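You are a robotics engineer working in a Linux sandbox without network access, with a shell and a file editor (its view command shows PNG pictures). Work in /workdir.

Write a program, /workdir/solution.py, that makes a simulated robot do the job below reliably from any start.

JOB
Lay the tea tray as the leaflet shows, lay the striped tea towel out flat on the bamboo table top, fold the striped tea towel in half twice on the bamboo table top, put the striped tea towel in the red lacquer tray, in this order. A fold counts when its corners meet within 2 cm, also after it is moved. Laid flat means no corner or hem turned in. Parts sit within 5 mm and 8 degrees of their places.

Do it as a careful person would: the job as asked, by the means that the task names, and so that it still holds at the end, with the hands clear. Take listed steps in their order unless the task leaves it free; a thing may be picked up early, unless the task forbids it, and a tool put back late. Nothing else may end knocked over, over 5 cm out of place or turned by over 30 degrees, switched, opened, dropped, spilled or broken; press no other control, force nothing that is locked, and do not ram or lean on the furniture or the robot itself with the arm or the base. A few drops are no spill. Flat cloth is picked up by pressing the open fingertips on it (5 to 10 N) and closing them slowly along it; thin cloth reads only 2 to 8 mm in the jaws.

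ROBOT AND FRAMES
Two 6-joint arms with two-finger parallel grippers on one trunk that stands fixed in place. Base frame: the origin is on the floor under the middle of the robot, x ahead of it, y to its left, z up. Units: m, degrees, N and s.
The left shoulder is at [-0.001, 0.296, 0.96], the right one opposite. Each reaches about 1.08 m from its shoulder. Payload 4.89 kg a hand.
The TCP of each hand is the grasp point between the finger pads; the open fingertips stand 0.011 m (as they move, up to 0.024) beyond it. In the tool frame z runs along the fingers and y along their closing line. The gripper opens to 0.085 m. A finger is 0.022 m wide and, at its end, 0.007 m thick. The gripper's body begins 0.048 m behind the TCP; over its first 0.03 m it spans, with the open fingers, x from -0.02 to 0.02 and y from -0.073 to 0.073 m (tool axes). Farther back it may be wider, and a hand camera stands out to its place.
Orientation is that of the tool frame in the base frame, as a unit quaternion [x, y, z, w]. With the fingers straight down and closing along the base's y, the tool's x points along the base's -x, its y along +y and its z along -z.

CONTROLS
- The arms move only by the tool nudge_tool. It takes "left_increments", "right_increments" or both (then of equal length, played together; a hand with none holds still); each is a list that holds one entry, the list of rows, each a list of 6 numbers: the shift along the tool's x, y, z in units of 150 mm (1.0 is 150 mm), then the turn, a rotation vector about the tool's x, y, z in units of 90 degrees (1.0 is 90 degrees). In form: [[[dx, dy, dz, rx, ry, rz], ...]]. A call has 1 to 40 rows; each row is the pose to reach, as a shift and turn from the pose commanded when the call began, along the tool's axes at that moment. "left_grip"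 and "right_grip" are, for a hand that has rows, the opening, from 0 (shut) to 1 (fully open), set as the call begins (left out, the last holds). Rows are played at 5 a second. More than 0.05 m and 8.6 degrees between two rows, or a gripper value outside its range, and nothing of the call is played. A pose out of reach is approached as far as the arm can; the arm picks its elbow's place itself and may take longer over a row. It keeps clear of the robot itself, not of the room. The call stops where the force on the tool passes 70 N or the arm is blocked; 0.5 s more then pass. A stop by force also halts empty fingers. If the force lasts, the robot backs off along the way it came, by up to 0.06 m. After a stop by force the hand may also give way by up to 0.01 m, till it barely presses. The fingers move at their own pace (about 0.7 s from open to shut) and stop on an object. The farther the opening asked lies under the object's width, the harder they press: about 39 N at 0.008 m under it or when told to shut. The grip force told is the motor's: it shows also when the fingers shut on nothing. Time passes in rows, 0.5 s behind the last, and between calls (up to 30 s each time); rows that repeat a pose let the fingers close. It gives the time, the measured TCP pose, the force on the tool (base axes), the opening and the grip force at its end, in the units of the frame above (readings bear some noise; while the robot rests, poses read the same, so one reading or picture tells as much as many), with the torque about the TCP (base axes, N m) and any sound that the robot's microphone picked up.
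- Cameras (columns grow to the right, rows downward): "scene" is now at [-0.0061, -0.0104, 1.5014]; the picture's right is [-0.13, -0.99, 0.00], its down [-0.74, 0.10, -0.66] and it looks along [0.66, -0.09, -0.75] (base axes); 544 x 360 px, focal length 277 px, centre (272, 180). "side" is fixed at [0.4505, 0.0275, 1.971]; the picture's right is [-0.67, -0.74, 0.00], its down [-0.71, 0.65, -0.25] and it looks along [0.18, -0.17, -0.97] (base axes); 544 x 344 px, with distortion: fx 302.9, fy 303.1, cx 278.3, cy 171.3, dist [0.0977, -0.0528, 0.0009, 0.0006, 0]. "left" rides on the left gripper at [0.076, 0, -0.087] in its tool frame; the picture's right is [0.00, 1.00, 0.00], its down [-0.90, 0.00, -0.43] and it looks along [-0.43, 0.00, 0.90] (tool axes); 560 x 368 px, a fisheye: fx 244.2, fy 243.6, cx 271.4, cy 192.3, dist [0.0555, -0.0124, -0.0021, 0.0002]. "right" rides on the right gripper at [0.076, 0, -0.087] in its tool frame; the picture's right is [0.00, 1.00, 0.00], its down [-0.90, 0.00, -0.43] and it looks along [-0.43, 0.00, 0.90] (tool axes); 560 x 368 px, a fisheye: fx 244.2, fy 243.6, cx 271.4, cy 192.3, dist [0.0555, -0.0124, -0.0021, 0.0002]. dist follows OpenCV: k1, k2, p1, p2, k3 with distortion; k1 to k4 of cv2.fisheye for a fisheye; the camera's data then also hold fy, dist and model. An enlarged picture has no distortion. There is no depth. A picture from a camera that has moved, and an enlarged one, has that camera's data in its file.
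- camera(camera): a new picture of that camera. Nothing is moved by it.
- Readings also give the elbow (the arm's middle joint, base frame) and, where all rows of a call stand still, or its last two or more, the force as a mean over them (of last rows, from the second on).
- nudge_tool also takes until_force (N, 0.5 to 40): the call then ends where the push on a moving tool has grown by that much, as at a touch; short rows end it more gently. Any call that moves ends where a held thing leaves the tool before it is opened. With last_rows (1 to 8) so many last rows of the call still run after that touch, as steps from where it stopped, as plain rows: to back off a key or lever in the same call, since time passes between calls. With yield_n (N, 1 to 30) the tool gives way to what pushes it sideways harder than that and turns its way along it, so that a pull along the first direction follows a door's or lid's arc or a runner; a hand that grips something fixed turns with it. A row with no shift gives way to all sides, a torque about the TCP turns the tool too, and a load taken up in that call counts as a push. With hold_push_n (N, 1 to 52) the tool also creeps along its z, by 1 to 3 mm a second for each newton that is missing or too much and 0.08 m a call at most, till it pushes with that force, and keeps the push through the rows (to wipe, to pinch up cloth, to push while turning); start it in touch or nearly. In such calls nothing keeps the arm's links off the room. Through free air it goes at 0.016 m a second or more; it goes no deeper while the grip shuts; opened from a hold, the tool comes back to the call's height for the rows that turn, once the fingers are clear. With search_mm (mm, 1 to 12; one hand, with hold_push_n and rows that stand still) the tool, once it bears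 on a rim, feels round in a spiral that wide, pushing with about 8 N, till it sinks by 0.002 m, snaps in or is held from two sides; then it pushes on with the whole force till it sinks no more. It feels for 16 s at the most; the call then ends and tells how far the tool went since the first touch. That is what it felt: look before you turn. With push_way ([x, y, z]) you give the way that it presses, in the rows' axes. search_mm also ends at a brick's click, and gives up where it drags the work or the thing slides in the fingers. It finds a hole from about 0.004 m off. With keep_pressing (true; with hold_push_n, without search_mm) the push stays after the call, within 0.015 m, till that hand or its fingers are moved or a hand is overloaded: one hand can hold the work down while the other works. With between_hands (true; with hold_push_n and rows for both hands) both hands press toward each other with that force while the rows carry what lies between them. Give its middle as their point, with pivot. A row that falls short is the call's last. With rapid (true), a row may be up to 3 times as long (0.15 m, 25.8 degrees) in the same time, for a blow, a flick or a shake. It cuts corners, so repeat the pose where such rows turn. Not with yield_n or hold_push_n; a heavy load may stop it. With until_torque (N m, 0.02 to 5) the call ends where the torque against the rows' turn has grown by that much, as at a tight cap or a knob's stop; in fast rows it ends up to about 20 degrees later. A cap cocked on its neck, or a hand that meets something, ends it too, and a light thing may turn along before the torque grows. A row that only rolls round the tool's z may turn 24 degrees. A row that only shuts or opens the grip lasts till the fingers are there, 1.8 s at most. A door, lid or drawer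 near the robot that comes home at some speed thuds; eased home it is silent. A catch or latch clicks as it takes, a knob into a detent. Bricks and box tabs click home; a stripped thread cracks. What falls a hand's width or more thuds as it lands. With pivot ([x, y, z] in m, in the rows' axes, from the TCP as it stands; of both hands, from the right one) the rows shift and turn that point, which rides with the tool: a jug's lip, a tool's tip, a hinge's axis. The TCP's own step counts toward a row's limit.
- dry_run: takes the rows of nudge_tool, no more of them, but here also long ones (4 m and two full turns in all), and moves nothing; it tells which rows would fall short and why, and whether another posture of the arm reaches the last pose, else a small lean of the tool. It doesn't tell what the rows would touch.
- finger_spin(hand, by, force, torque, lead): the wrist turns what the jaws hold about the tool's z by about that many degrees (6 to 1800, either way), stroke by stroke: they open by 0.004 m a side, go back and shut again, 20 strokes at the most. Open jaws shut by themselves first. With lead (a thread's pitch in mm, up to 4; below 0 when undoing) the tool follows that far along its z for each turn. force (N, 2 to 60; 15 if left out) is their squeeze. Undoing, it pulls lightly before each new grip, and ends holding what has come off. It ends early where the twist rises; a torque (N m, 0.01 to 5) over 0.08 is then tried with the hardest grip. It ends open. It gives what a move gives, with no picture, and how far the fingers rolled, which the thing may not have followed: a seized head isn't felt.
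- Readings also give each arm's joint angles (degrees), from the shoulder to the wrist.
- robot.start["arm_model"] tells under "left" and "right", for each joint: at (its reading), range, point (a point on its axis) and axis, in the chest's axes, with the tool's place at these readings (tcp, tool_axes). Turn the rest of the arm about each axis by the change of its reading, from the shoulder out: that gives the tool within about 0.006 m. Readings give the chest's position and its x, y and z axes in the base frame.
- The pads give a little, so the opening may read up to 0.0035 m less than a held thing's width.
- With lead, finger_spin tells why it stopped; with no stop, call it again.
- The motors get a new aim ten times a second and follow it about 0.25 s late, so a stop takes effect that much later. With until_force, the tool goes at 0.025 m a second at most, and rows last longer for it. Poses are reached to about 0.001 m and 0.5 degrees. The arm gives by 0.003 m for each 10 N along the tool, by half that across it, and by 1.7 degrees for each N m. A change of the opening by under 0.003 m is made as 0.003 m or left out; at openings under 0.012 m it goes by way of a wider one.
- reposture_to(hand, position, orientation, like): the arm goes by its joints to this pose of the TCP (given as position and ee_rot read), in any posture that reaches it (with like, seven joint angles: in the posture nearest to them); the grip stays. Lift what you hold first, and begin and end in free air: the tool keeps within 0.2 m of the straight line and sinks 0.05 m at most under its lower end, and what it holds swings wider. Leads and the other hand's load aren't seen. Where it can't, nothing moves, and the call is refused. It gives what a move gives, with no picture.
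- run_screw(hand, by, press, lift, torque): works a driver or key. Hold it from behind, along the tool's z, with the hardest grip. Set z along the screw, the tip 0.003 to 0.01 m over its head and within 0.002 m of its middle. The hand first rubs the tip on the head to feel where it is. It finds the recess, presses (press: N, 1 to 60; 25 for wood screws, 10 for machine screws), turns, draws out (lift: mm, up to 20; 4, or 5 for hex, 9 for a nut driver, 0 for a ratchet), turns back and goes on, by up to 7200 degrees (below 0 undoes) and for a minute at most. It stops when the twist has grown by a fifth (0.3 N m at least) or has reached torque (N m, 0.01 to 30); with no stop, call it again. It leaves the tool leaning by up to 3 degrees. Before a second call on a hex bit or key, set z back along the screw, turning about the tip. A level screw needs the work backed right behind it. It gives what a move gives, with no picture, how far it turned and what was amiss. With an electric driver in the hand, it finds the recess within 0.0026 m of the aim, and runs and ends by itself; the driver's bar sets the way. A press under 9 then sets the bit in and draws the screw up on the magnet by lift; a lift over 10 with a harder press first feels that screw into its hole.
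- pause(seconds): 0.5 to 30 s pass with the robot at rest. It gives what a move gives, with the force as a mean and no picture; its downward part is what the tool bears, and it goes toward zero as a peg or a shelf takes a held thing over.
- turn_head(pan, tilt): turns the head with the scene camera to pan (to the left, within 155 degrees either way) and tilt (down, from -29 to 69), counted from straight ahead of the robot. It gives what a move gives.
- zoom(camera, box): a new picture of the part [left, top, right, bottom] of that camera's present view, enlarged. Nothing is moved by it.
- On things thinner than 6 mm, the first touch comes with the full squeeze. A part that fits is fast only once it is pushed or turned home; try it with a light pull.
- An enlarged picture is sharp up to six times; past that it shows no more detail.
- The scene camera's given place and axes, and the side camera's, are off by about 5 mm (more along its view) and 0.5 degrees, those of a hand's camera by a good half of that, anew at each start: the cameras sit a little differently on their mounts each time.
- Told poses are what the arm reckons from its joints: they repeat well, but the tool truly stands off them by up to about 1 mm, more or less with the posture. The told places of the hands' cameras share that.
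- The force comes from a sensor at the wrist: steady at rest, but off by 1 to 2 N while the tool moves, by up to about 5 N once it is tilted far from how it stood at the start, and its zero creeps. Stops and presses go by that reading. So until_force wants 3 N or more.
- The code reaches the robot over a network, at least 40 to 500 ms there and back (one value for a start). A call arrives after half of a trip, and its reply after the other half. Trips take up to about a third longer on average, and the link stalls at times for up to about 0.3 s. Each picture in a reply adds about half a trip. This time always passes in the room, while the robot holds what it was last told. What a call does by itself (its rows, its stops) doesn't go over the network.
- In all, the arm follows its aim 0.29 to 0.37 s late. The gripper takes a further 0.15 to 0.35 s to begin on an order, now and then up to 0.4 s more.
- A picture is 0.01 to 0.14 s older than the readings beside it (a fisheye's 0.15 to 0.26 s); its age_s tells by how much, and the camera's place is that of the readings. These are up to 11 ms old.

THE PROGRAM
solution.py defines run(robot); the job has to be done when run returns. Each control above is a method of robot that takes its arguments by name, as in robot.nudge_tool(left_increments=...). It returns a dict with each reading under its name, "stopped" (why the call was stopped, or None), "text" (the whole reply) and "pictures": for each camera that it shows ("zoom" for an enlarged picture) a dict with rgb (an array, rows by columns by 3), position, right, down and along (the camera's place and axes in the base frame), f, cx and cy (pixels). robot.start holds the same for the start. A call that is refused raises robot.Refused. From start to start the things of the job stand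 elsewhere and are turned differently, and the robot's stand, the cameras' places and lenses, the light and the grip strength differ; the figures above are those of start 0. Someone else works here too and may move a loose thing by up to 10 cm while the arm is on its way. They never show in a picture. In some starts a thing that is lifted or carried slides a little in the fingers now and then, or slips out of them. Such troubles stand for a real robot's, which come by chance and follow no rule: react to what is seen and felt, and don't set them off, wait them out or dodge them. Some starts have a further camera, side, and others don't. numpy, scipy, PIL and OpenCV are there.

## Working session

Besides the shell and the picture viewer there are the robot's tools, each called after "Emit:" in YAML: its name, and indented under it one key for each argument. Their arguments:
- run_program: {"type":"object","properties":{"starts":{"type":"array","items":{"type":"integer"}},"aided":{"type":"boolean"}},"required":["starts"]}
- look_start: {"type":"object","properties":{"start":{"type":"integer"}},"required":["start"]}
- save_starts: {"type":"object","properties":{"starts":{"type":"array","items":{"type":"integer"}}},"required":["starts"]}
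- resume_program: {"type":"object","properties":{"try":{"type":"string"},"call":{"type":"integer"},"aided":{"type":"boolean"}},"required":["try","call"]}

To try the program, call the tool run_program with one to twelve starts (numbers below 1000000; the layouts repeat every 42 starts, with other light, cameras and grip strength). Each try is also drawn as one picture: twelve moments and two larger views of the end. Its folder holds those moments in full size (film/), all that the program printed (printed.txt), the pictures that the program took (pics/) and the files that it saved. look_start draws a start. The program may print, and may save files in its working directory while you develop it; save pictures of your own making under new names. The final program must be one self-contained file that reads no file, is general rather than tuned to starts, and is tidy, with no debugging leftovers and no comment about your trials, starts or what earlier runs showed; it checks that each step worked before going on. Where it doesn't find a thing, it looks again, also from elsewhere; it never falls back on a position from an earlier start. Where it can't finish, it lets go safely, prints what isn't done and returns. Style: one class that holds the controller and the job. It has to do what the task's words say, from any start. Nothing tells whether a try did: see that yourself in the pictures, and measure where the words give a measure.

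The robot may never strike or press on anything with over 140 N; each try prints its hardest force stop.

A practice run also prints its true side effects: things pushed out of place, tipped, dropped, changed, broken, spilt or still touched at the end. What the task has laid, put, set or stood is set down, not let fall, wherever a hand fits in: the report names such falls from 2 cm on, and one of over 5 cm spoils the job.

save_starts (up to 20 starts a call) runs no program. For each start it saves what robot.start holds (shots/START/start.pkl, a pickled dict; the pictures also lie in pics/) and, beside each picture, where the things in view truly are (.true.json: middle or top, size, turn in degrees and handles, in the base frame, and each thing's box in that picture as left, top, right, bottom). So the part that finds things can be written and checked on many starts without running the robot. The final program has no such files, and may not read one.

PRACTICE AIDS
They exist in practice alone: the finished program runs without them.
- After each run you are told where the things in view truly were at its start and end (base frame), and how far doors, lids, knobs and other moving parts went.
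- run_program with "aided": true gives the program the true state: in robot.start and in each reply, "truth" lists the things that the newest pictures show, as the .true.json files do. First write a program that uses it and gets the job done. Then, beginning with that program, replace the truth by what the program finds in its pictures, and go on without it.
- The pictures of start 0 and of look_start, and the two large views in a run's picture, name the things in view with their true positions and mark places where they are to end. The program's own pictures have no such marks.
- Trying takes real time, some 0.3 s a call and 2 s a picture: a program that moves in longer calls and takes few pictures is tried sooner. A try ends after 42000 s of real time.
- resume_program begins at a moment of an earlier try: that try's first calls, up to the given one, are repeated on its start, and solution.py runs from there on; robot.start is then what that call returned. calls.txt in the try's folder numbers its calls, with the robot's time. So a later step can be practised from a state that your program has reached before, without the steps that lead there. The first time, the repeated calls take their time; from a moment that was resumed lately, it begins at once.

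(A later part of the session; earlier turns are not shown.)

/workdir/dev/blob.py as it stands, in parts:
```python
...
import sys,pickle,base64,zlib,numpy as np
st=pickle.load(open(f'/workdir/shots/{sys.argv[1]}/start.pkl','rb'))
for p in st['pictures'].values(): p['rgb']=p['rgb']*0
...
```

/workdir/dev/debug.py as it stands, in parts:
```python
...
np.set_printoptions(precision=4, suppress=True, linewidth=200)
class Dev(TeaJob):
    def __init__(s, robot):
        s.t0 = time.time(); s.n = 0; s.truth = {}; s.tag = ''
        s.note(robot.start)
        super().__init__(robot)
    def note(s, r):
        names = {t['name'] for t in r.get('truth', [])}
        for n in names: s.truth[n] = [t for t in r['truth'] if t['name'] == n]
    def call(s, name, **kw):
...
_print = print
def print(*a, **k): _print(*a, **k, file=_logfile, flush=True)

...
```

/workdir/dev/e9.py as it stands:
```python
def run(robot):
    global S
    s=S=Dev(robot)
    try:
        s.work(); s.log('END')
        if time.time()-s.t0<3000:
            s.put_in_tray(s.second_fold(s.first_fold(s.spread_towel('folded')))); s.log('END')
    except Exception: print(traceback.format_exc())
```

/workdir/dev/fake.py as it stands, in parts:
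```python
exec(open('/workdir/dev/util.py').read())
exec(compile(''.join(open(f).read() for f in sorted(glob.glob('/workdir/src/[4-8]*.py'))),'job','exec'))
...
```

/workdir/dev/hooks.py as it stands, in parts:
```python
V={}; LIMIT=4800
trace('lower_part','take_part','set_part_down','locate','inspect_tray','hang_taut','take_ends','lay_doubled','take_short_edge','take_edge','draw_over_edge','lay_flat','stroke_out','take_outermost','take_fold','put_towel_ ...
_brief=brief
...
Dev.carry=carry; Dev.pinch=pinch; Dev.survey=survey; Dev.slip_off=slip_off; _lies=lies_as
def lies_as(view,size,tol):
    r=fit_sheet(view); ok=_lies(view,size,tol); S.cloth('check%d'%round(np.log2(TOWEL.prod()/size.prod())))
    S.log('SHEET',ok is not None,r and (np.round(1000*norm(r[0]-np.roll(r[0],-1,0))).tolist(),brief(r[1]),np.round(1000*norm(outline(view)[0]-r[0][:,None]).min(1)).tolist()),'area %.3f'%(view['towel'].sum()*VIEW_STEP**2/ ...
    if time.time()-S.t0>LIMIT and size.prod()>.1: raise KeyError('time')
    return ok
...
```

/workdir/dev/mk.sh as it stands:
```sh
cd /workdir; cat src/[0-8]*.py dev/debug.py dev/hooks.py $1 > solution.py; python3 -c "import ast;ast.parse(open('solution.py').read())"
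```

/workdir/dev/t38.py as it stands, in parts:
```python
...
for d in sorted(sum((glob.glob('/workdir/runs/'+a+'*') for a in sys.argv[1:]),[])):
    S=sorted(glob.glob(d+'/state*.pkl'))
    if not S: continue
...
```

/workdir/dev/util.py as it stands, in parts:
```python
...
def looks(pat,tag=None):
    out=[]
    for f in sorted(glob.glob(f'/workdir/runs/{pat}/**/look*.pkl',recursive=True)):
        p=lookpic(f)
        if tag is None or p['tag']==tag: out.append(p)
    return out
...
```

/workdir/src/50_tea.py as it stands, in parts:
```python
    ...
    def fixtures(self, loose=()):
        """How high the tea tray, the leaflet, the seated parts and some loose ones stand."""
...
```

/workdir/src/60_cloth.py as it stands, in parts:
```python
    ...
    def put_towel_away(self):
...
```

```bash
cd /workdir; tail -n 4 runs/034_start0/log.txt; for f in runs/034*/log.txt; do echo $f $(grep -c lower_part $f) $(grep -E "anew|STOP" $f | cut -c1-100); done
sed -i 's/^def lies_as(view,size,tol):/def lies_as(view,size,*tol,**k):/; s/ok=_lies(view,size,tol)/ok=_lies(view,size,*tol,**k)/' dev/hooks.py
cat > dev/t40.py <<'EOF'
# run the real policy (with dev hooks) offline on saved surveys to catch crashes
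import sys,os; os.chdir('/tmp'); sys.path.insert(0,'/workdir/dev')
import fake as K
from fake import *
exec(open('/workdir/dev/debug.py').read().replace('class Dev(TeaJob)','class Dev(Fake)').replace('def print(*a, **k): _print(*a, **k, file=_logfile, flush=True)','')+open('/workdir/dev/hooks.py').read(),K.__dict__)
K.checkpoint=lambda s:None; K.peek=lambda *a:None; K.Dev.snap=lambda *a:None; K.Dev.look=lambda *a:None
d='/workdir/runs/033_start'+sys.argv[1]; st=pickle.load(open(sorted(glob.glob(d+'/state*.pkl'))[0],'rb'))
s=K.S=K.Dev(types.SimpleNamespace(start=pickle.load(open(f'/workdir/shots/{sys.argv[1]}/start.pkl','rb')))); s.__dict__.update(st); s.notes=set(); s.gaps={}; s.fix=s.fixtures()
P=looks(d.split('/')[-1]); sv=iter([p for p in P if p['tag'] in('survey','put_in_tray')]); rt=[p for p in P if p['tag']=='find_red_tray'][0]
s.look=lambda *a: rt if s.tag=='find_red_tray' else next(sv)
try: s.put_towel_away()
except StopIteration: pass
EOF
for s in 29 14; do python3 dev/t40.py $s 2>&1 | grep -v "TOWEL\|pinch {\|hang_taut\|SHEET False" | cut -c1-110 | tail -n 24; done
```

```text
  File "solution.py", line 1348, in spread_towel
    sheet = lies_as(view, TOWEL, 0.012, 0.035)
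TypeError: lies_as() takes 3 positional arguments but 4 were given

runs/034_start0/log.txt 5
runs/034_start10/log.txt 5
runs/034_start13/log.txt 5 [21|39s|98] STOP stopped in row 10 (right hand): the held thing left the tool; the commanded pose is
runs/034_start17/log.txt 5
runs/034_start19/log.txt 5
runs/034_start21/log.txt 5
runs/034_start24/log.txt 10
runs/034_start26/log.txt 5
runs/034_start29/log.txt 5
runs/034_start3/log.txt 6
runs/034_start5/log.txt 6
runs/034_start8/log.txt 5
[113|0s|3] find_red_tray [] -> [[0.6702, 0.153], -6.4993]
[113|0s|5] take_ends ['view'] -> True
[113|0s|5] lay_doubled [] -> None
[113|0s|7] take_short_edge ['view'] -> {'right': 0.0, 'left': -125.4291}
[113|0s|8] draw_over_edge [{'right': 0.0, 'left': -125.4291}] -> None
[113|0s|10] take_edge [{'left': [[0.5064, 0.0018], [-0.4412, -0.8974], [0.8974, -0.4412]], 'right': [[0.3855, 
[113|0s|11] lay_flat [{'left': -90.0, 'right': 90.0}] -> None
[113|0s|11] SHEET True ([359.0, 296.0, 357.0, 297.0], 0.0061, [3.0, 4.0, 0.0, 11.0]) area 1.014
[113|0s|11] stroke_out [[[0.40400001406669617, -0.32359999418258667], [0.7631000280380249, -0.3075000047683716
[113|0s|11] SHEET True ([360.0, 295.0, 357.0, 298.0], 0.0057, [4.0, 4.0, 1.0, 2.0]) area 1.016
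[113|0s|14] SHEET True ([179.0, 298.0, 177.0, 307.0], 0.0022, [6.0, 2.0, 1.0, 4.0]) area 1.031
[113|0s|15] SHEET True ([298.0, 178.0, 305.0, 176.0], 0.0019, [1.0, 2.0, 2.0, 5.0]) area 1.020
[113|0s|15] SHEET True ([296.0, 178.0, 303.0, 176.0], 0.0167, [5.0, 2.0, 2.0, 4.0]) area 1.011
[113|0s|15] JUT {'left': -0.0177, 'right': -0.0194}
[113|0s|16] SHEET True ([148.0, 181.0, 146.0, 181.0], 0.002, [5.0, 2.0, 5.0, 1.0]) area 1.023
[113|0s|16] find_red_tray [] -> [[0.6702, 0.153], -6.4993]
[113|0s|17] SHEET True ([177.0, 150.0, 183.0, 149.0], 0.0027, [3.0, 2.0, 1.0, 3.0]) area 1.037
[113|0s|17] NIP left 0.003
Taking the towel anew: the towel came to lie untidily in the tray.
[113|0s|18] put_towel_down [] -> None
[113|0s|18] find_red_tray [] -> [[0.6702, 0.153], -6.4993]
[116|0s|27] put_towel_down [] -> None
[116|0s|28] take_outermost ['view', 135, 0.035] -> right
[116|0s|29] take_outermost ['view', 45, 0.035] -> right
[116|0s|30] take_outermost ['view', -45, 0.035] -> right
[116|0s|31] put_towel_down [] -> None
[116|0s|32] take_outermost ['view', 20, 0.01] -> right
[116|0s|33] put_towel_down [] -> None
[116|0s|35] take_ends ['view'] -> True
[116|0s|36] lay_doubled [] -> None
[116|0s|37] take_short_edge ['view'] -> None
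[116|0s|38] take_outermost ['view', 20, 0.01] -> right
[116|0s|39] put_towel_down [] -> None
[116|0s|41] take_outermost ['view', 135, 0.035] -> right
[116|0s|42] take_outermost ['view', 45, 0.035] -> right
[116|0s|43] take_outermost ['view', -45, 0.035] -> right
[116|0s|45] put_towel_down [] -> None
[116|0s|46] take_outermost ['view', 20, 0.01] -> right
[116|0s|48] put_towel_down [] -> None
[116|0s|49] take_outermost ['view', 135, 0.035] -> right
[116|0s|50] take_outermost ['view', 45, 0.035] -> right
[116|0s|51] take_outermost ['view', -45, 0.035] -> right
[116|0s|52] put_towel_down [] -> None
[116|0s|54] take_ends ['view'] -> True
[116|0s|55] lay_doubled [] -> None
```

```bash
cd /workdir; grep -E "lower_part|set_part_down" runs/034_start24/log.txt | cut -c1-130 | sed -n 5,16p; sh dev/mk.sh dev/e9.py
```

```text
[31|69s|188] lower_part [[0.6846, -0.4993, 0.7916, 89.5288, -0.1645, -19.9993]] -> 0.7972
[33|74s|203] lower_part [[0.6847, -0.4913, 0.7916, 89.5288, -0.1645, -19.9993]] -> 0.7935
[33|74s|203] set_part_down ['teapot', [0.6847, -0.4913, 0.7916, 89.5288, -0.1645, -19.9993]] -> True
[48|115s|310] lower_part [[0.6873, -0.486, 0.8482, 75.0, -5.1764, -19.3185]] -> 0.8482
[48|115s|310] set_part_down ['lid', [0.6873, -0.486, 0.8482, 75.0, -5.1764, -19.3185]] -> True
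[63|150s|394] lower_part [[0.7119, -0.3866, 0.7937, 30.0, -4.3301, -2.5]] -> 0.7945
[63|150s|394] set_part_down ['cup', [0.7119, -0.3866, 0.7937, 30.0, -4.3301, -2.5]] -> True
[78|186s|486] lower_part [[0.65, -0.4173, 0.7952, -15.0, 19.3185, -5.1764]] -> 0.7957
[78|186s|486] set_part_down ['cup', [0.65, -0.4173, 0.7952, -15.0, 19.3185, -5.1764]] -> True
[93|224s|606] lower_part [[0.6522, -0.355, 0.7937, 105.0, 1.2941, -4.8296]] -> 0.7942
[93|224s|606] set_part_down ['cup', [0.6522, -0.355, 0.7937, 105.0, 1.2941, -4.8296]] -> True
```

Emit:
run_program:
  starts: [0,3,5,8,10,13,17,19,21,24,26,29]
  aided: true

```text
start 0: the program ran to its end; ended at 1120 s after 401 calls; force stops 0; side effects: none; picture: runs/035_start0/film.png
truly, at the start (base frame, m): clay teapot middle [0.616, -0.486, 0.767], turned -85.0 degrees; teapot lid middle [0.533, -0.4, 0.754], turned -167.0 degrees; small tea cup middle [0.576, -0.161, 0.756], turned -163.0 degrees; small tea cup middle [0.538, -0.291, 0.756], turned 76.0 degrees; small tea cup middle [0.773, -0.27, 0.756], turned 49.0 degrees; striped tea towel middle [0.71, -0.042, 0.76], its own corners [[0.745, 0.074, 0.741], [0.672, -0.015, 0.742], [0.694, -0.168, 0.741], [0.753, 0.017, 0.758]], 23% lying open; bamboo table top top [0.834, -0.12, 0.74], turned -90.0 degrees; towel tray top [0.635, 0.181, 0.744], turned -89.0 degrees; red lacquer tray middle [0.635, 0.181, 0.749], turned -89.0 degrees
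truly, at the end (base frame, m): clay teapot middle [0.784, -0.495, 0.785], turned -90.0 degrees; teapot lid middle [0.785, -0.496, 0.82], turned -167.0 degrees; small tea cup middle [0.751, -0.355, 0.774], turned -163.0 degrees; small tea cup middle [0.75, -0.42, 0.774], turned 76.0 degrees; small tea cup middle [0.81, -0.388, 0.774], turned 50.0 degrees; striped tea towel middle [0.568, -0.177, 0.747], its own corners [[0.549, 0.048, 0.755], [0.702, -0.21, 0.746], [0.508, -0.378, 0.754], [0.504, -0.085, 0.755]], 44% lying open; bamboo table top top [0.834, -0.12, 0.74], turned -90.0 degrees; towel tray top [0.635, 0.181, 0.744], turned -89.0 degrees; red lacquer tray middle [0.635, 0.181, 0.749], turned -89.0 degrees

start 3: the program ran to its end; ended at 1230 s after 476 calls; force stops 0; side effects: none; picture: runs/035_start3/film.png
truly, at the start (base frame, m): clay teapot middle [0.504, -0.56, 0.767], turned -89.0 degrees; teapot lid middle [0.438, -0.346, 0.754], turned 131.0 degrees; small tea cup middle [0.512, -0.445, 0.756], turned 67.0 degrees; small tea cup middle [0.432, -0.44, 0.756], turned -9.0 degrees; small tea cup middle [0.501, -0.226, 0.756], turned 33.0 degrees; striped tea towel middle [0.705, -0.121, 0.763], its own corners [[0.72, -0.003, 0.741], [0.67, -0.123, 0.741], [0.677, -0.247, 0.741], [0.837, -0.104, 0.741]], 26% lying open; towel tray top [0.545, 0.129, 0.744], turned -88.0 degrees; red lacquer tray middle [0.545, 0.129, 0.749], turned -88.0 degrees
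truly, at the end (base frame, m): clay teapot middle [0.685, -0.546, 0.785], turned -90.0 degrees; teapot lid middle [0.684, -0.544, 0.82], turned 131.0 degrees; small tea cup middle [0.709, -0.437, 0.774], turned 67.0 degrees; small tea cup middle [0.651, -0.467, 0.774], turned -9.0 degrees; small tea cup middle [0.653, -0.406, 0.774], turned 33.0 degrees; striped tea towel middle [0.553, -0.108, 0.744], its own corners [[0.645, -0.174, 0.741], [0.64, -0.17, 0.751], [0.637, -0.175, 0.751], [0.638, -0.168, 0.751]], 26% lying open; bamboo table top top [0.734, -0.17, 0.74], turned -90.0 degrees; towel tray top [0.545, 0.132, 0.744], turned -88.0 degrees; red lacquer tray middle [0.545, 0.132, 0.749], turned -88.0 degrees

start 5: the program ran to its end; ended at 1123 s after 465 calls; force stops 0; side effects: none; picture: runs/035_start5/film.png
truly, at the start (base frame, m): clay teapot middle [0.679, -0.547, 0.767], turned 61.0 degrees; teapot lid middle [0.572, -0.613, 0.754], turned 145.0 degrees; small tea cup middle [0.552, -0.524, 0.756], turned 69.0 degrees; small tea cup middle [0.609, -0.358, 0.756], turned 66.0 degrees; small tea cup middle [0.712, -0.301, 0.756], turned 77.0 degrees; striped tea towel middle [0.787, -0.189, 0.76], its own corners [[0.755, -0.068, 0.741], [0.753, -0.191, 0.741], [0.815, -0.295, 0.741], [0.907, -0.181, 0.741]], 24% lying open; bamboo table top top [0.884, -0.22, 0.74], turned -90.0 degrees; towel tray top [0.781, 0.077, 0.744], turned -109.0 degrees; red lacquer tray middle [0.781, 0.077, 0.749], turned -109.0 degrees
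truly, at the end (base frame, m): clay teapot middle [0.834, -0.595, 0.785], turned -90.0 degrees; teapot lid middle [0.833, -0.595, 0.82], turned 145.0 degrees; small tea cup middle [0.8, -0.52, 0.774], turned 68.0 degrees; small tea cup middle [0.799, -0.457, 0.774], turned 66.0 degrees; small tea cup middle [0.859, -0.487, 0.774], turned 78.0 degrees; striped tea towel middle [0.737, -0.246, 0.742], its own corners [[0.558, -0.385, 0.749], [0.892, -0.392, 0.741], [0.917, -0.106, 0.741], [0.595, -0.116, 0.756]], 94% lying open; bamboo table top top [0.884, -0.22, 0.74], turned -90.0 degrees; towel tray top [0.781, 0.078, 0.744], turned -109.0 degrees; red lacquer tray middle [0.781, 0.078, 0.749], turned -109.0 degrees; leaflet middle [1.043, -0.332, 0.873], turned -84.0 degrees

start 8: the program ran to its end; ended at 1104 s after 443 calls; force stops 0; side effects: none; picture: runs/035_start8/film.png
truly, at the start (base frame, m): clay teapot middle [0.593, -0.569, 0.767], turned -103.0 degrees; teapot lid middle [0.478, -0.639, 0.754], turned 170.0 degrees; small tea cup middle [0.502, -0.568, 0.756], turned -91.0 degrees; small tea cup middle [0.572, -0.383, 0.756], turned -13.0 degrees; small tea cup middle [0.5, -0.295, 0.756], turned -27.0 degrees; striped tea towel middle [0.749, -0.217, 0.761], its own corners [[0.777, -0.1, 0.741], [0.714, -0.203, 0.741], [0.746, -0.324, 0.741], [0.808, -0.193, 0.769]], 22% lying open; bamboo table top top [0.784, -0.22, 0.74], turned -90.0 degrees; towel tray top [0.585, 0.105, 0.744], turned -95.0 degrees; red lacquer tray middle [0.585, 0.105, 0.749], turned -95.0 degrees
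truly, at the end (base frame, m): clay teapot middle [0.735, -0.591, 0.785], turned -90.0 degrees; teapot lid middle [0.736, -0.59, 0.82], turned 170.0 degrees; small tea cup middle [0.7, -0.519, 0.774], turned -91.0 degrees; small tea cup middle [0.76, -0.488, 0.774], turned -13.0 degrees; small tea cup middle [0.702, -0.456, 0.774], turned -27.0 degrees; striped tea towel middle [0.497, -0.263, 0.758], its own corners [[0.537, -0.354, 0.741], [0.521, -0.283, 0.741], [0.489, -0.217, 0.789], [0.558, -0.277, 0.741]], 17% lying open; bamboo table top top [0.784, -0.22, 0.74], turned -90.0 degrees; towel tray top [0.585, 0.107, 0.744], turned -95.0 degrees; red lacquer tray middle [0.585, 0.107, 0.749], turned -95.0 degrees

start 10: the program ran to its end; ended at 1125 s after 402 calls; force stops 0; side effects: none; picture: runs/035_start10/film.png
truly, at the start (base frame, m): clay teapot middle [0.588, -0.506, 0.767], turned -95.0 degrees; teapot lid middle [0.584, -0.178, 0.754], turned 152.0 degrees; small tea cup middle [0.484, -0.361, 0.756], turned -58.0 degrees; small tea cup middle [0.478, -0.532, 0.756], turned -94.0 degrees; small tea cup middle [0.648, -0.265, 0.756], turned -70.0 degrees; striped tea towel middle [0.736, -0.092, 0.759], its own corners [[0.753, 0.025, 0.741], [0.695, -0.088, 0.741], [0.733, -0.199, 0.741], [0.859, -0.026, 0.741]], 26% lying open; bamboo table top top [0.784, -0.12, 0.74], turned -90.0 degrees; towel tray top [0.689, 0.199, 0.744], turned -96.0 degrees; red lacquer tray middle [0.689, 0.199, 0.749], turned -96.0 degrees; tea tray middle [0.734, -0.435, 0.751], turned -90.0 degrees
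truly, at the end (base frame, m): clay teapot middle [0.733, -0.495, 0.785], turned -90.0 degrees; teapot lid middle [0.732, -0.495, 0.82], turned 152.0 degrees; small tea cup middle [0.699, -0.418, 0.774], turned -58.0 degrees; small tea cup middle [0.699, -0.357, 0.774], turned -64.0 degrees; small tea cup middle [0.759, -0.387, 0.774], turned -71.0 degrees; striped tea towel middle [0.631, -0.125, 0.742], its own corners [[0.455, 0.021, 0.741], [0.799, 0.008, 0.741], [0.812, -0.271, 0.741], [0.472, -0.259, 0.748]], 98% lying open; bamboo table top top [0.784, -0.12, 0.74], turned -90.0 degrees; towel tray top [0.69, 0.201, 0.744], turned -96.0 degrees; red lacquer tray middle [0.69, 0.201, 0.749], turned -96.0 degrees

start 13: the program ran to its end; ended at 1160 s after 492 calls; force stops 0; side effects: none; picture: runs/035_start13/film.png
truly, at the start (base frame, m): clay teapot middle [0.546, -0.538, 0.767], turned -94.0 degrees; teapot lid middle [0.448, -0.578, 0.754], turned 37.0 degrees; small tea cup middle [0.445, -0.483, 0.756], turned 44.0 degrees; small tea cup middle [0.558, -0.32, 0.756], turned -103.0 degrees; small tea cup middle [0.47, -0.365, 0.756], turned -71.0 degrees; striped tea towel middle [0.715, -0.18, 0.762], its own corners [[0.69, -0.063, 0.741], [0.679, -0.193, 0.741], [0.737, -0.295, 0.741], [0.78, -0.136, 0.782]], 22% lying open; bamboo table top top [0.734, -0.17, 0.74], turned -90.0 degrees; towel tray top [0.619, 0.125, 0.744], turned -114.0 degrees; red lacquer tray middle [0.619, 0.125, 0.749], turned -114.0 degrees; tea tray middle [0.684, -0.485, 0.751], turned -90.0 degrees
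truly, at the end (base frame, m): clay teapot middle [0.686, -0.545, 0.785], turned -90.0 degrees; teapot lid middle [0.685, -0.546, 0.82], turned 36.0 degrees; small tea cup middle [0.651, -0.468, 0.774], turned 43.0 degrees; small tea cup middle [0.71, -0.439, 0.774], turned -102.0 degrees; small tea cup middle [0.653, -0.406, 0.774], turned -71.0 degrees; striped tea towel middle [0.627, 0.139, 0.749], its own corners [[0.669, 0.033, 0.745], [0.673, 0.037, 0.749], [0.661, 0.036, 0.75], [0.673, 0.054, 0.756]], 27% lying open; bamboo table top top [0.734, -0.17, 0.74], turned -90.0 degrees; towel tray top [0.62, 0.127, 0.744], turned -114.0 degrees; red lacquer tray middle [0.62, 0.127, 0.749], turned -114.0 degrees

start 17: the program ran to its end; ended at 1074 s after 373 calls; force stops 0; side effects: none; picture: runs/035_start17/film.png
truly, at the start (base frame, m): clay teapot middle [0.679, -0.556, 0.767], turned -101.0 degrees; teapot lid middle [0.583, -0.567, 0.754], turned 85.0 degrees; small tea cup middle [0.581, -0.428, 0.756], turned 78.0 degrees; small tea cup middle [0.705, -0.418, 0.756], turned 106.0 degrees; small tea cup middle [0.616, -0.323, 0.756], turned -90.0 degrees; striped tea towel middle [0.746, -0.121, 0.76], its own corners [[0.762, -0.004, 0.741], [0.703, -0.107, 0.742], [0.754, -0.238, 0.741], [0.842, -0.033, 0.76]], 23% lying open; bamboo table top top [0.884, -0.17, 0.74], turned -90.0 degrees; towel tray top [0.793, 0.146, 0.744], turned -102.0 degrees; red lacquer tray middle [0.793, 0.146, 0.749], turned -102.0 degrees; tea tray middle [0.834, -0.485, 0.751], turned -90.0 degrees
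truly, at the end (base frame, m): clay teapot middle [0.835, -0.545, 0.785], turned -90.0 degrees; teapot lid middle [0.835, -0.545, 0.82], turned 85.0 degrees; small tea cup middle [0.799, -0.47, 0.774], turned 79.0 degrees; small tea cup middle [0.86, -0.438, 0.774], turned 107.0 degrees; small tea cup middle [0.801, -0.407, 0.774], turned -90.0 degrees; striped tea towel middle [0.726, -0.195, 0.742], its own corners [[0.89, -0.354, 0.741], [0.558, -0.321, 0.757], [0.561, -0.032, 0.742], [0.916, -0.066, 0.747]], 100% lying open; bamboo table top top [0.884, -0.17, 0.74], turned -90.0 degrees; towel tray top [0.793, 0.146, 0.744], turned -102.0 degrees; red lacquer tray middle [0.793, 0.146, 0.749], turned -102.0 degrees

start 19: the program ran to its end; ended at 1153 s after 476 calls; force stops 0; side effects: none; picture: runs/035_start19/film.png
truly, at the start (base frame, m): clay teapot middle [0.632, -0.494, 0.767], turned -88.0 degrees; teapot lid middle [0.543, -0.584, 0.754], turned -86.0 degrees; small tea cup middle [0.542, -0.481, 0.756], turned 132.0 degrees; small tea cup middle [0.615, -0.229, 0.756], turned 90.0 degrees; small tea cup middle [0.611, -0.332, 0.756], turned -23.0 degrees; striped tea towel middle [0.734, -0.141, 0.761], its own corners [[0.762, -0.027, 0.741], [0.686, -0.136, 0.741], [0.709, -0.246, 0.741], [0.781, -0.075, 0.741]], 20% lying open; bamboo table top top [0.834, -0.17, 0.74], turned -90.0 degrees; towel tray top [0.64, 0.129, 0.744], turned -89.0 degrees; red lacquer tray middle [0.64, 0.129, 0.749], turned -89.0 degrees; tea tray middle [0.784, -0.485, 0.751], turned -90.0 degrees
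truly, at the end (base frame, m): clay teapot middle [0.783, -0.546, 0.785], turned -90.0 degrees; teapot lid middle [0.781, -0.545, 0.82], turned -86.0 degrees; small tea cup middle [0.75, -0.469, 0.774], turned 132.0 degrees; small tea cup middle [0.749, -0.406, 0.774], turned 92.0 degrees; small tea cup middle [0.81, -0.436, 0.774], turned -23.0 degrees; striped tea towel middle [0.642, 0.149, 0.748], its own corners [[0.729, 0.078, 0.747], [0.725, 0.085, 0.757], [0.728, 0.081, 0.745], [0.727, 0.083, 0.747]], 26% lying open; bamboo table top top [0.834, -0.17, 0.74], turned -90.0 degrees; towel tray top [0.641, 0.134, 0.744], turned -89.0 degrees; red lacquer tray middle [0.641, 0.134, 0.749], turned -89.0 degrees

start 21: the program ran to its end; ended at 1166 s after 469 calls; force stops 0; side effects: none; picture: runs/035_start21/film.png
truly, at the start (base frame, m): clay teapot middle [0.506, -0.584, 0.767], turned -85.0 degrees; teapot lid middle [0.388, -0.628, 0.754], turned -165.0 degrees; small tea cup middle [0.395, -0.541, 0.756], turned -163.0 degrees; small tea cup middle [0.419, -0.425, 0.756], turned 107.0 degrees; small tea cup middle [0.521, -0.302, 0.756], turned -112.0 degrees; striped tea towel middle [0.554, -0.164, 0.76], its own corners [[0.585, -0.063, 0.741], [0.518, -0.161, 0.741], [0.548, -0.278, 0.741], [0.66, -0.086, 0.741]], 23% lying open; bamboo table top top [0.684, -0.22, 0.74], turned -90.0 degrees; towel tray top [0.555, 0.069, 0.744], turned -98.0 degrees; red lacquer tray middle [0.555, 0.069, 0.749], turned -98.0 degrees; tea tray middle [0.634, -0.535, 0.751], turned -90.0 degrees; leaflet middle [0.843, -0.333, 0.873], turned -84.0 degrees
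truly, at the end (base frame, m): clay teapot middle [0.634, -0.594, 0.785], turned -90.0 degrees; teapot lid middle [0.634, -0.593, 0.82], turned -149.0 degrees; small tea cup middle [0.659, -0.488, 0.774], turned -163.0 degrees; small tea cup middle [0.601, -0.518, 0.774], turned 109.0 degrees; small tea cup middle [0.599, -0.457, 0.774], turned -85.0 degrees; striped tea towel middle [0.44, -0.303, 0.754], its own corners [[0.514, -0.231, 0.741], [0.57, -0.274, 0.742], [0.482, -0.218, 0.761], [0.427, -0.298, 0.768]], 27% lying open; bamboo table top top [0.684, -0.22, 0.74], turned -90.0 degrees; towel tray top [0.555, 0.069, 0.744], turned -98.0 degrees; red lacquer tray middle [0.555, 0.069, 0.749], turned -98.0 degrees; leaflet middle [0.843, -0.333, 0.873], turned -84.0 degrees

start 24: the program ran to its end; ended at 1070 s after 398 calls; force stops 0; side effects: none; picture: runs/035_start24/film.png
truly, at the start (base frame, m): clay teapot middle [0.55, -0.48, 0.767], turned -93.0 degrees; teapot lid middle [0.537, -0.193, 0.754], turned 132.0 degrees; small tea cup middle [0.469, -0.513, 0.756], turned -104.0 degrees; small tea cup middle [0.427, -0.385, 0.756], turned 93.0 degrees; small tea cup middle [0.537, -0.365, 0.756], turned 121.0 degrees; striped tea towel middle [0.709, -0.127, 0.763], its own corners [[0.733, -0.017, 0.741], [0.678, -0.126, 0.741], [0.695, -0.247, 0.741], [0.827, -0.088, 0.77]], 24% lying open; bamboo table top top [0.734, -0.12, 0.74], turned -90.0 degrees; towel tray top [0.529, 0.182, 0.744], turned -87.0 degrees; red lacquer tray middle [0.529, 0.182, 0.749], turned -87.0 degrees; tea tray middle [0.684, -0.435, 0.751], turned -90.0 degrees
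truly, at the end (base frame, m): clay teapot middle [0.685, -0.495, 0.785], turned -90.0 degrees; teapot lid middle [0.685, -0.496, 0.82], turned 132.0 degrees; small tea cup middle [0.651, -0.417, 0.774], turned -64.0 degrees; small tea cup middle [0.653, -0.357, 0.774], turned 93.0 degrees; small tea cup middle [0.709, -0.387, 0.774], turned 121.0 degrees; striped tea towel middle [0.575, -0.125, 0.742], its own corners [[0.409, 0.028, 0.741], [0.756, 0.017, 0.742], [0.748, -0.267, 0.745], [0.403, -0.258, 0.76]], 97% lying open; bamboo table top top [0.734, -0.12, 0.74], turned -90.0 degrees; towel tray top [0.529, 0.182, 0.744], turned -87.0 degrees; red lacquer tray middle [0.529, 0.182, 0.749], turned -87.0 degrees

start 26: the program ran to its end; ended at 1090 s after 440 calls; force stops 0; side effects: none; picture: runs/035_start26/film.png
truly, at the start (base frame, m): clay teapot middle [0.673, -0.514, 0.767], turned -75.0 degrees; teapot lid middle [0.579, -0.516, 0.754], turned 167.0 degrees; small tea cup middle [0.566, -0.258, 0.756], turned 96.0 degrees; small tea cup middle [0.601, -0.359, 0.756], turned -93.0 degrees; small tea cup middle [0.725, -0.304, 0.756], turned -47.0 degrees; striped tea towel middle [0.773, -0.127, 0.758], its own corners [[0.792, -0.015, 0.741], [0.73, -0.116, 0.742], [0.764, -0.24, 0.741], [0.821, -0.072, 0.751]], 22% lying open; bamboo table top top [0.884, -0.17, 0.74], turned -90.0 degrees; towel tray top [0.723, 0.145, 0.744], turned -100.0 degrees; red lacquer tray middle [0.723, 0.145, 0.749], turned -100.0 degrees
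truly, at the end (base frame, m): clay teapot middle [0.832, -0.545, 0.785], turned -91.0 degrees; teapot lid middle [0.83, -0.546, 0.82], turned 167.0 degrees; small tea cup middle [0.8, -0.406, 0.774], turned 95.0 degrees; small tea cup middle [0.799, -0.468, 0.774], turned -93.0 degrees; small tea cup middle [0.859, -0.438, 0.774], turned -47.0 degrees; striped tea towel middle [0.637, -0.169, 0.751], its own corners [[0.588, -0.039, 0.748], [0.604, -0.335, 0.753], [0.699, -0.136, 0.743], [0.607, -0.008, 0.748]], 31% lying open; bamboo table top top [0.884, -0.17, 0.74], turned -90.0 degrees; towel tray top [0.723, 0.146, 0.744], turned -100.0 degrees; red lacquer tray middle [0.723, 0.146, 0.749], turned -100.0 degrees; leaflet middle [1.018, -0.355, 0.873], turned -90.0 degrees

start 29: the program ran to its end; ended at 1150 s after 448 calls; force stops 0; side effects: none; picture: runs/035_start29/film.png
truly, at the start (base frame, m): clay teapot middle [0.514, -0.483, 0.767], turned -85.0 degrees; teapot lid middle [0.456, -0.319, 0.754], turned -40.0 degrees; small tea cup middle [0.436, -0.59, 0.756], turned 88.0 degrees; small tea cup middle [0.421, -0.424, 0.756], turned 3.0 degrees; small tea cup middle [0.604, -0.316, 0.756], turned -97.0 degrees; striped tea towel middle [0.707, -0.174, 0.762], its own corners [[0.693, -0.051, 0.741], [0.672, -0.178, 0.741], [0.729, -0.284, 0.741], [0.824, -0.133, 0.761]], 26% lying open; bamboo table top top [0.734, -0.17, 0.74], turned -90.0 degrees; towel tray top [0.671, 0.155, 0.744], turned -96.0 degrees; tea tray middle [0.684, -0.485, 0.751], turned -90.0 degrees; red lacquer tray middle [0.671, 0.155, 0.749], turned -96.0 degrees
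truly, at the end (base frame, m): clay teapot middle [0.684, -0.546, 0.785], turned -90.0 degrees; teapot lid middle [0.684, -0.548, 0.82], turned -49.0 degrees; small tea cup middle [0.65, -0.471, 0.774], turned 133.0 degrees; small tea cup middle [0.649, -0.409, 0.774], turned 3.0 degrees; small tea cup middle [0.709, -0.44, 0.774], turned -97.0 degrees; striped tea towel middle [0.587, -0.158, 0.743], its own corners [[0.44, 0.018, 0.741], [0.729, -0.05, 0.75], [0.745, -0.326, 0.753], [0.414, -0.266, 0.747]], 88% lying open; bamboo table top top [0.734, -0.17, 0.74], turned -90.0 degrees; towel tray top [0.671, 0.155, 0.744], turned -96.0 degrees; red lacquer tray middle [0.671, 0.155, 0.749], turned -96.0 degrees
```

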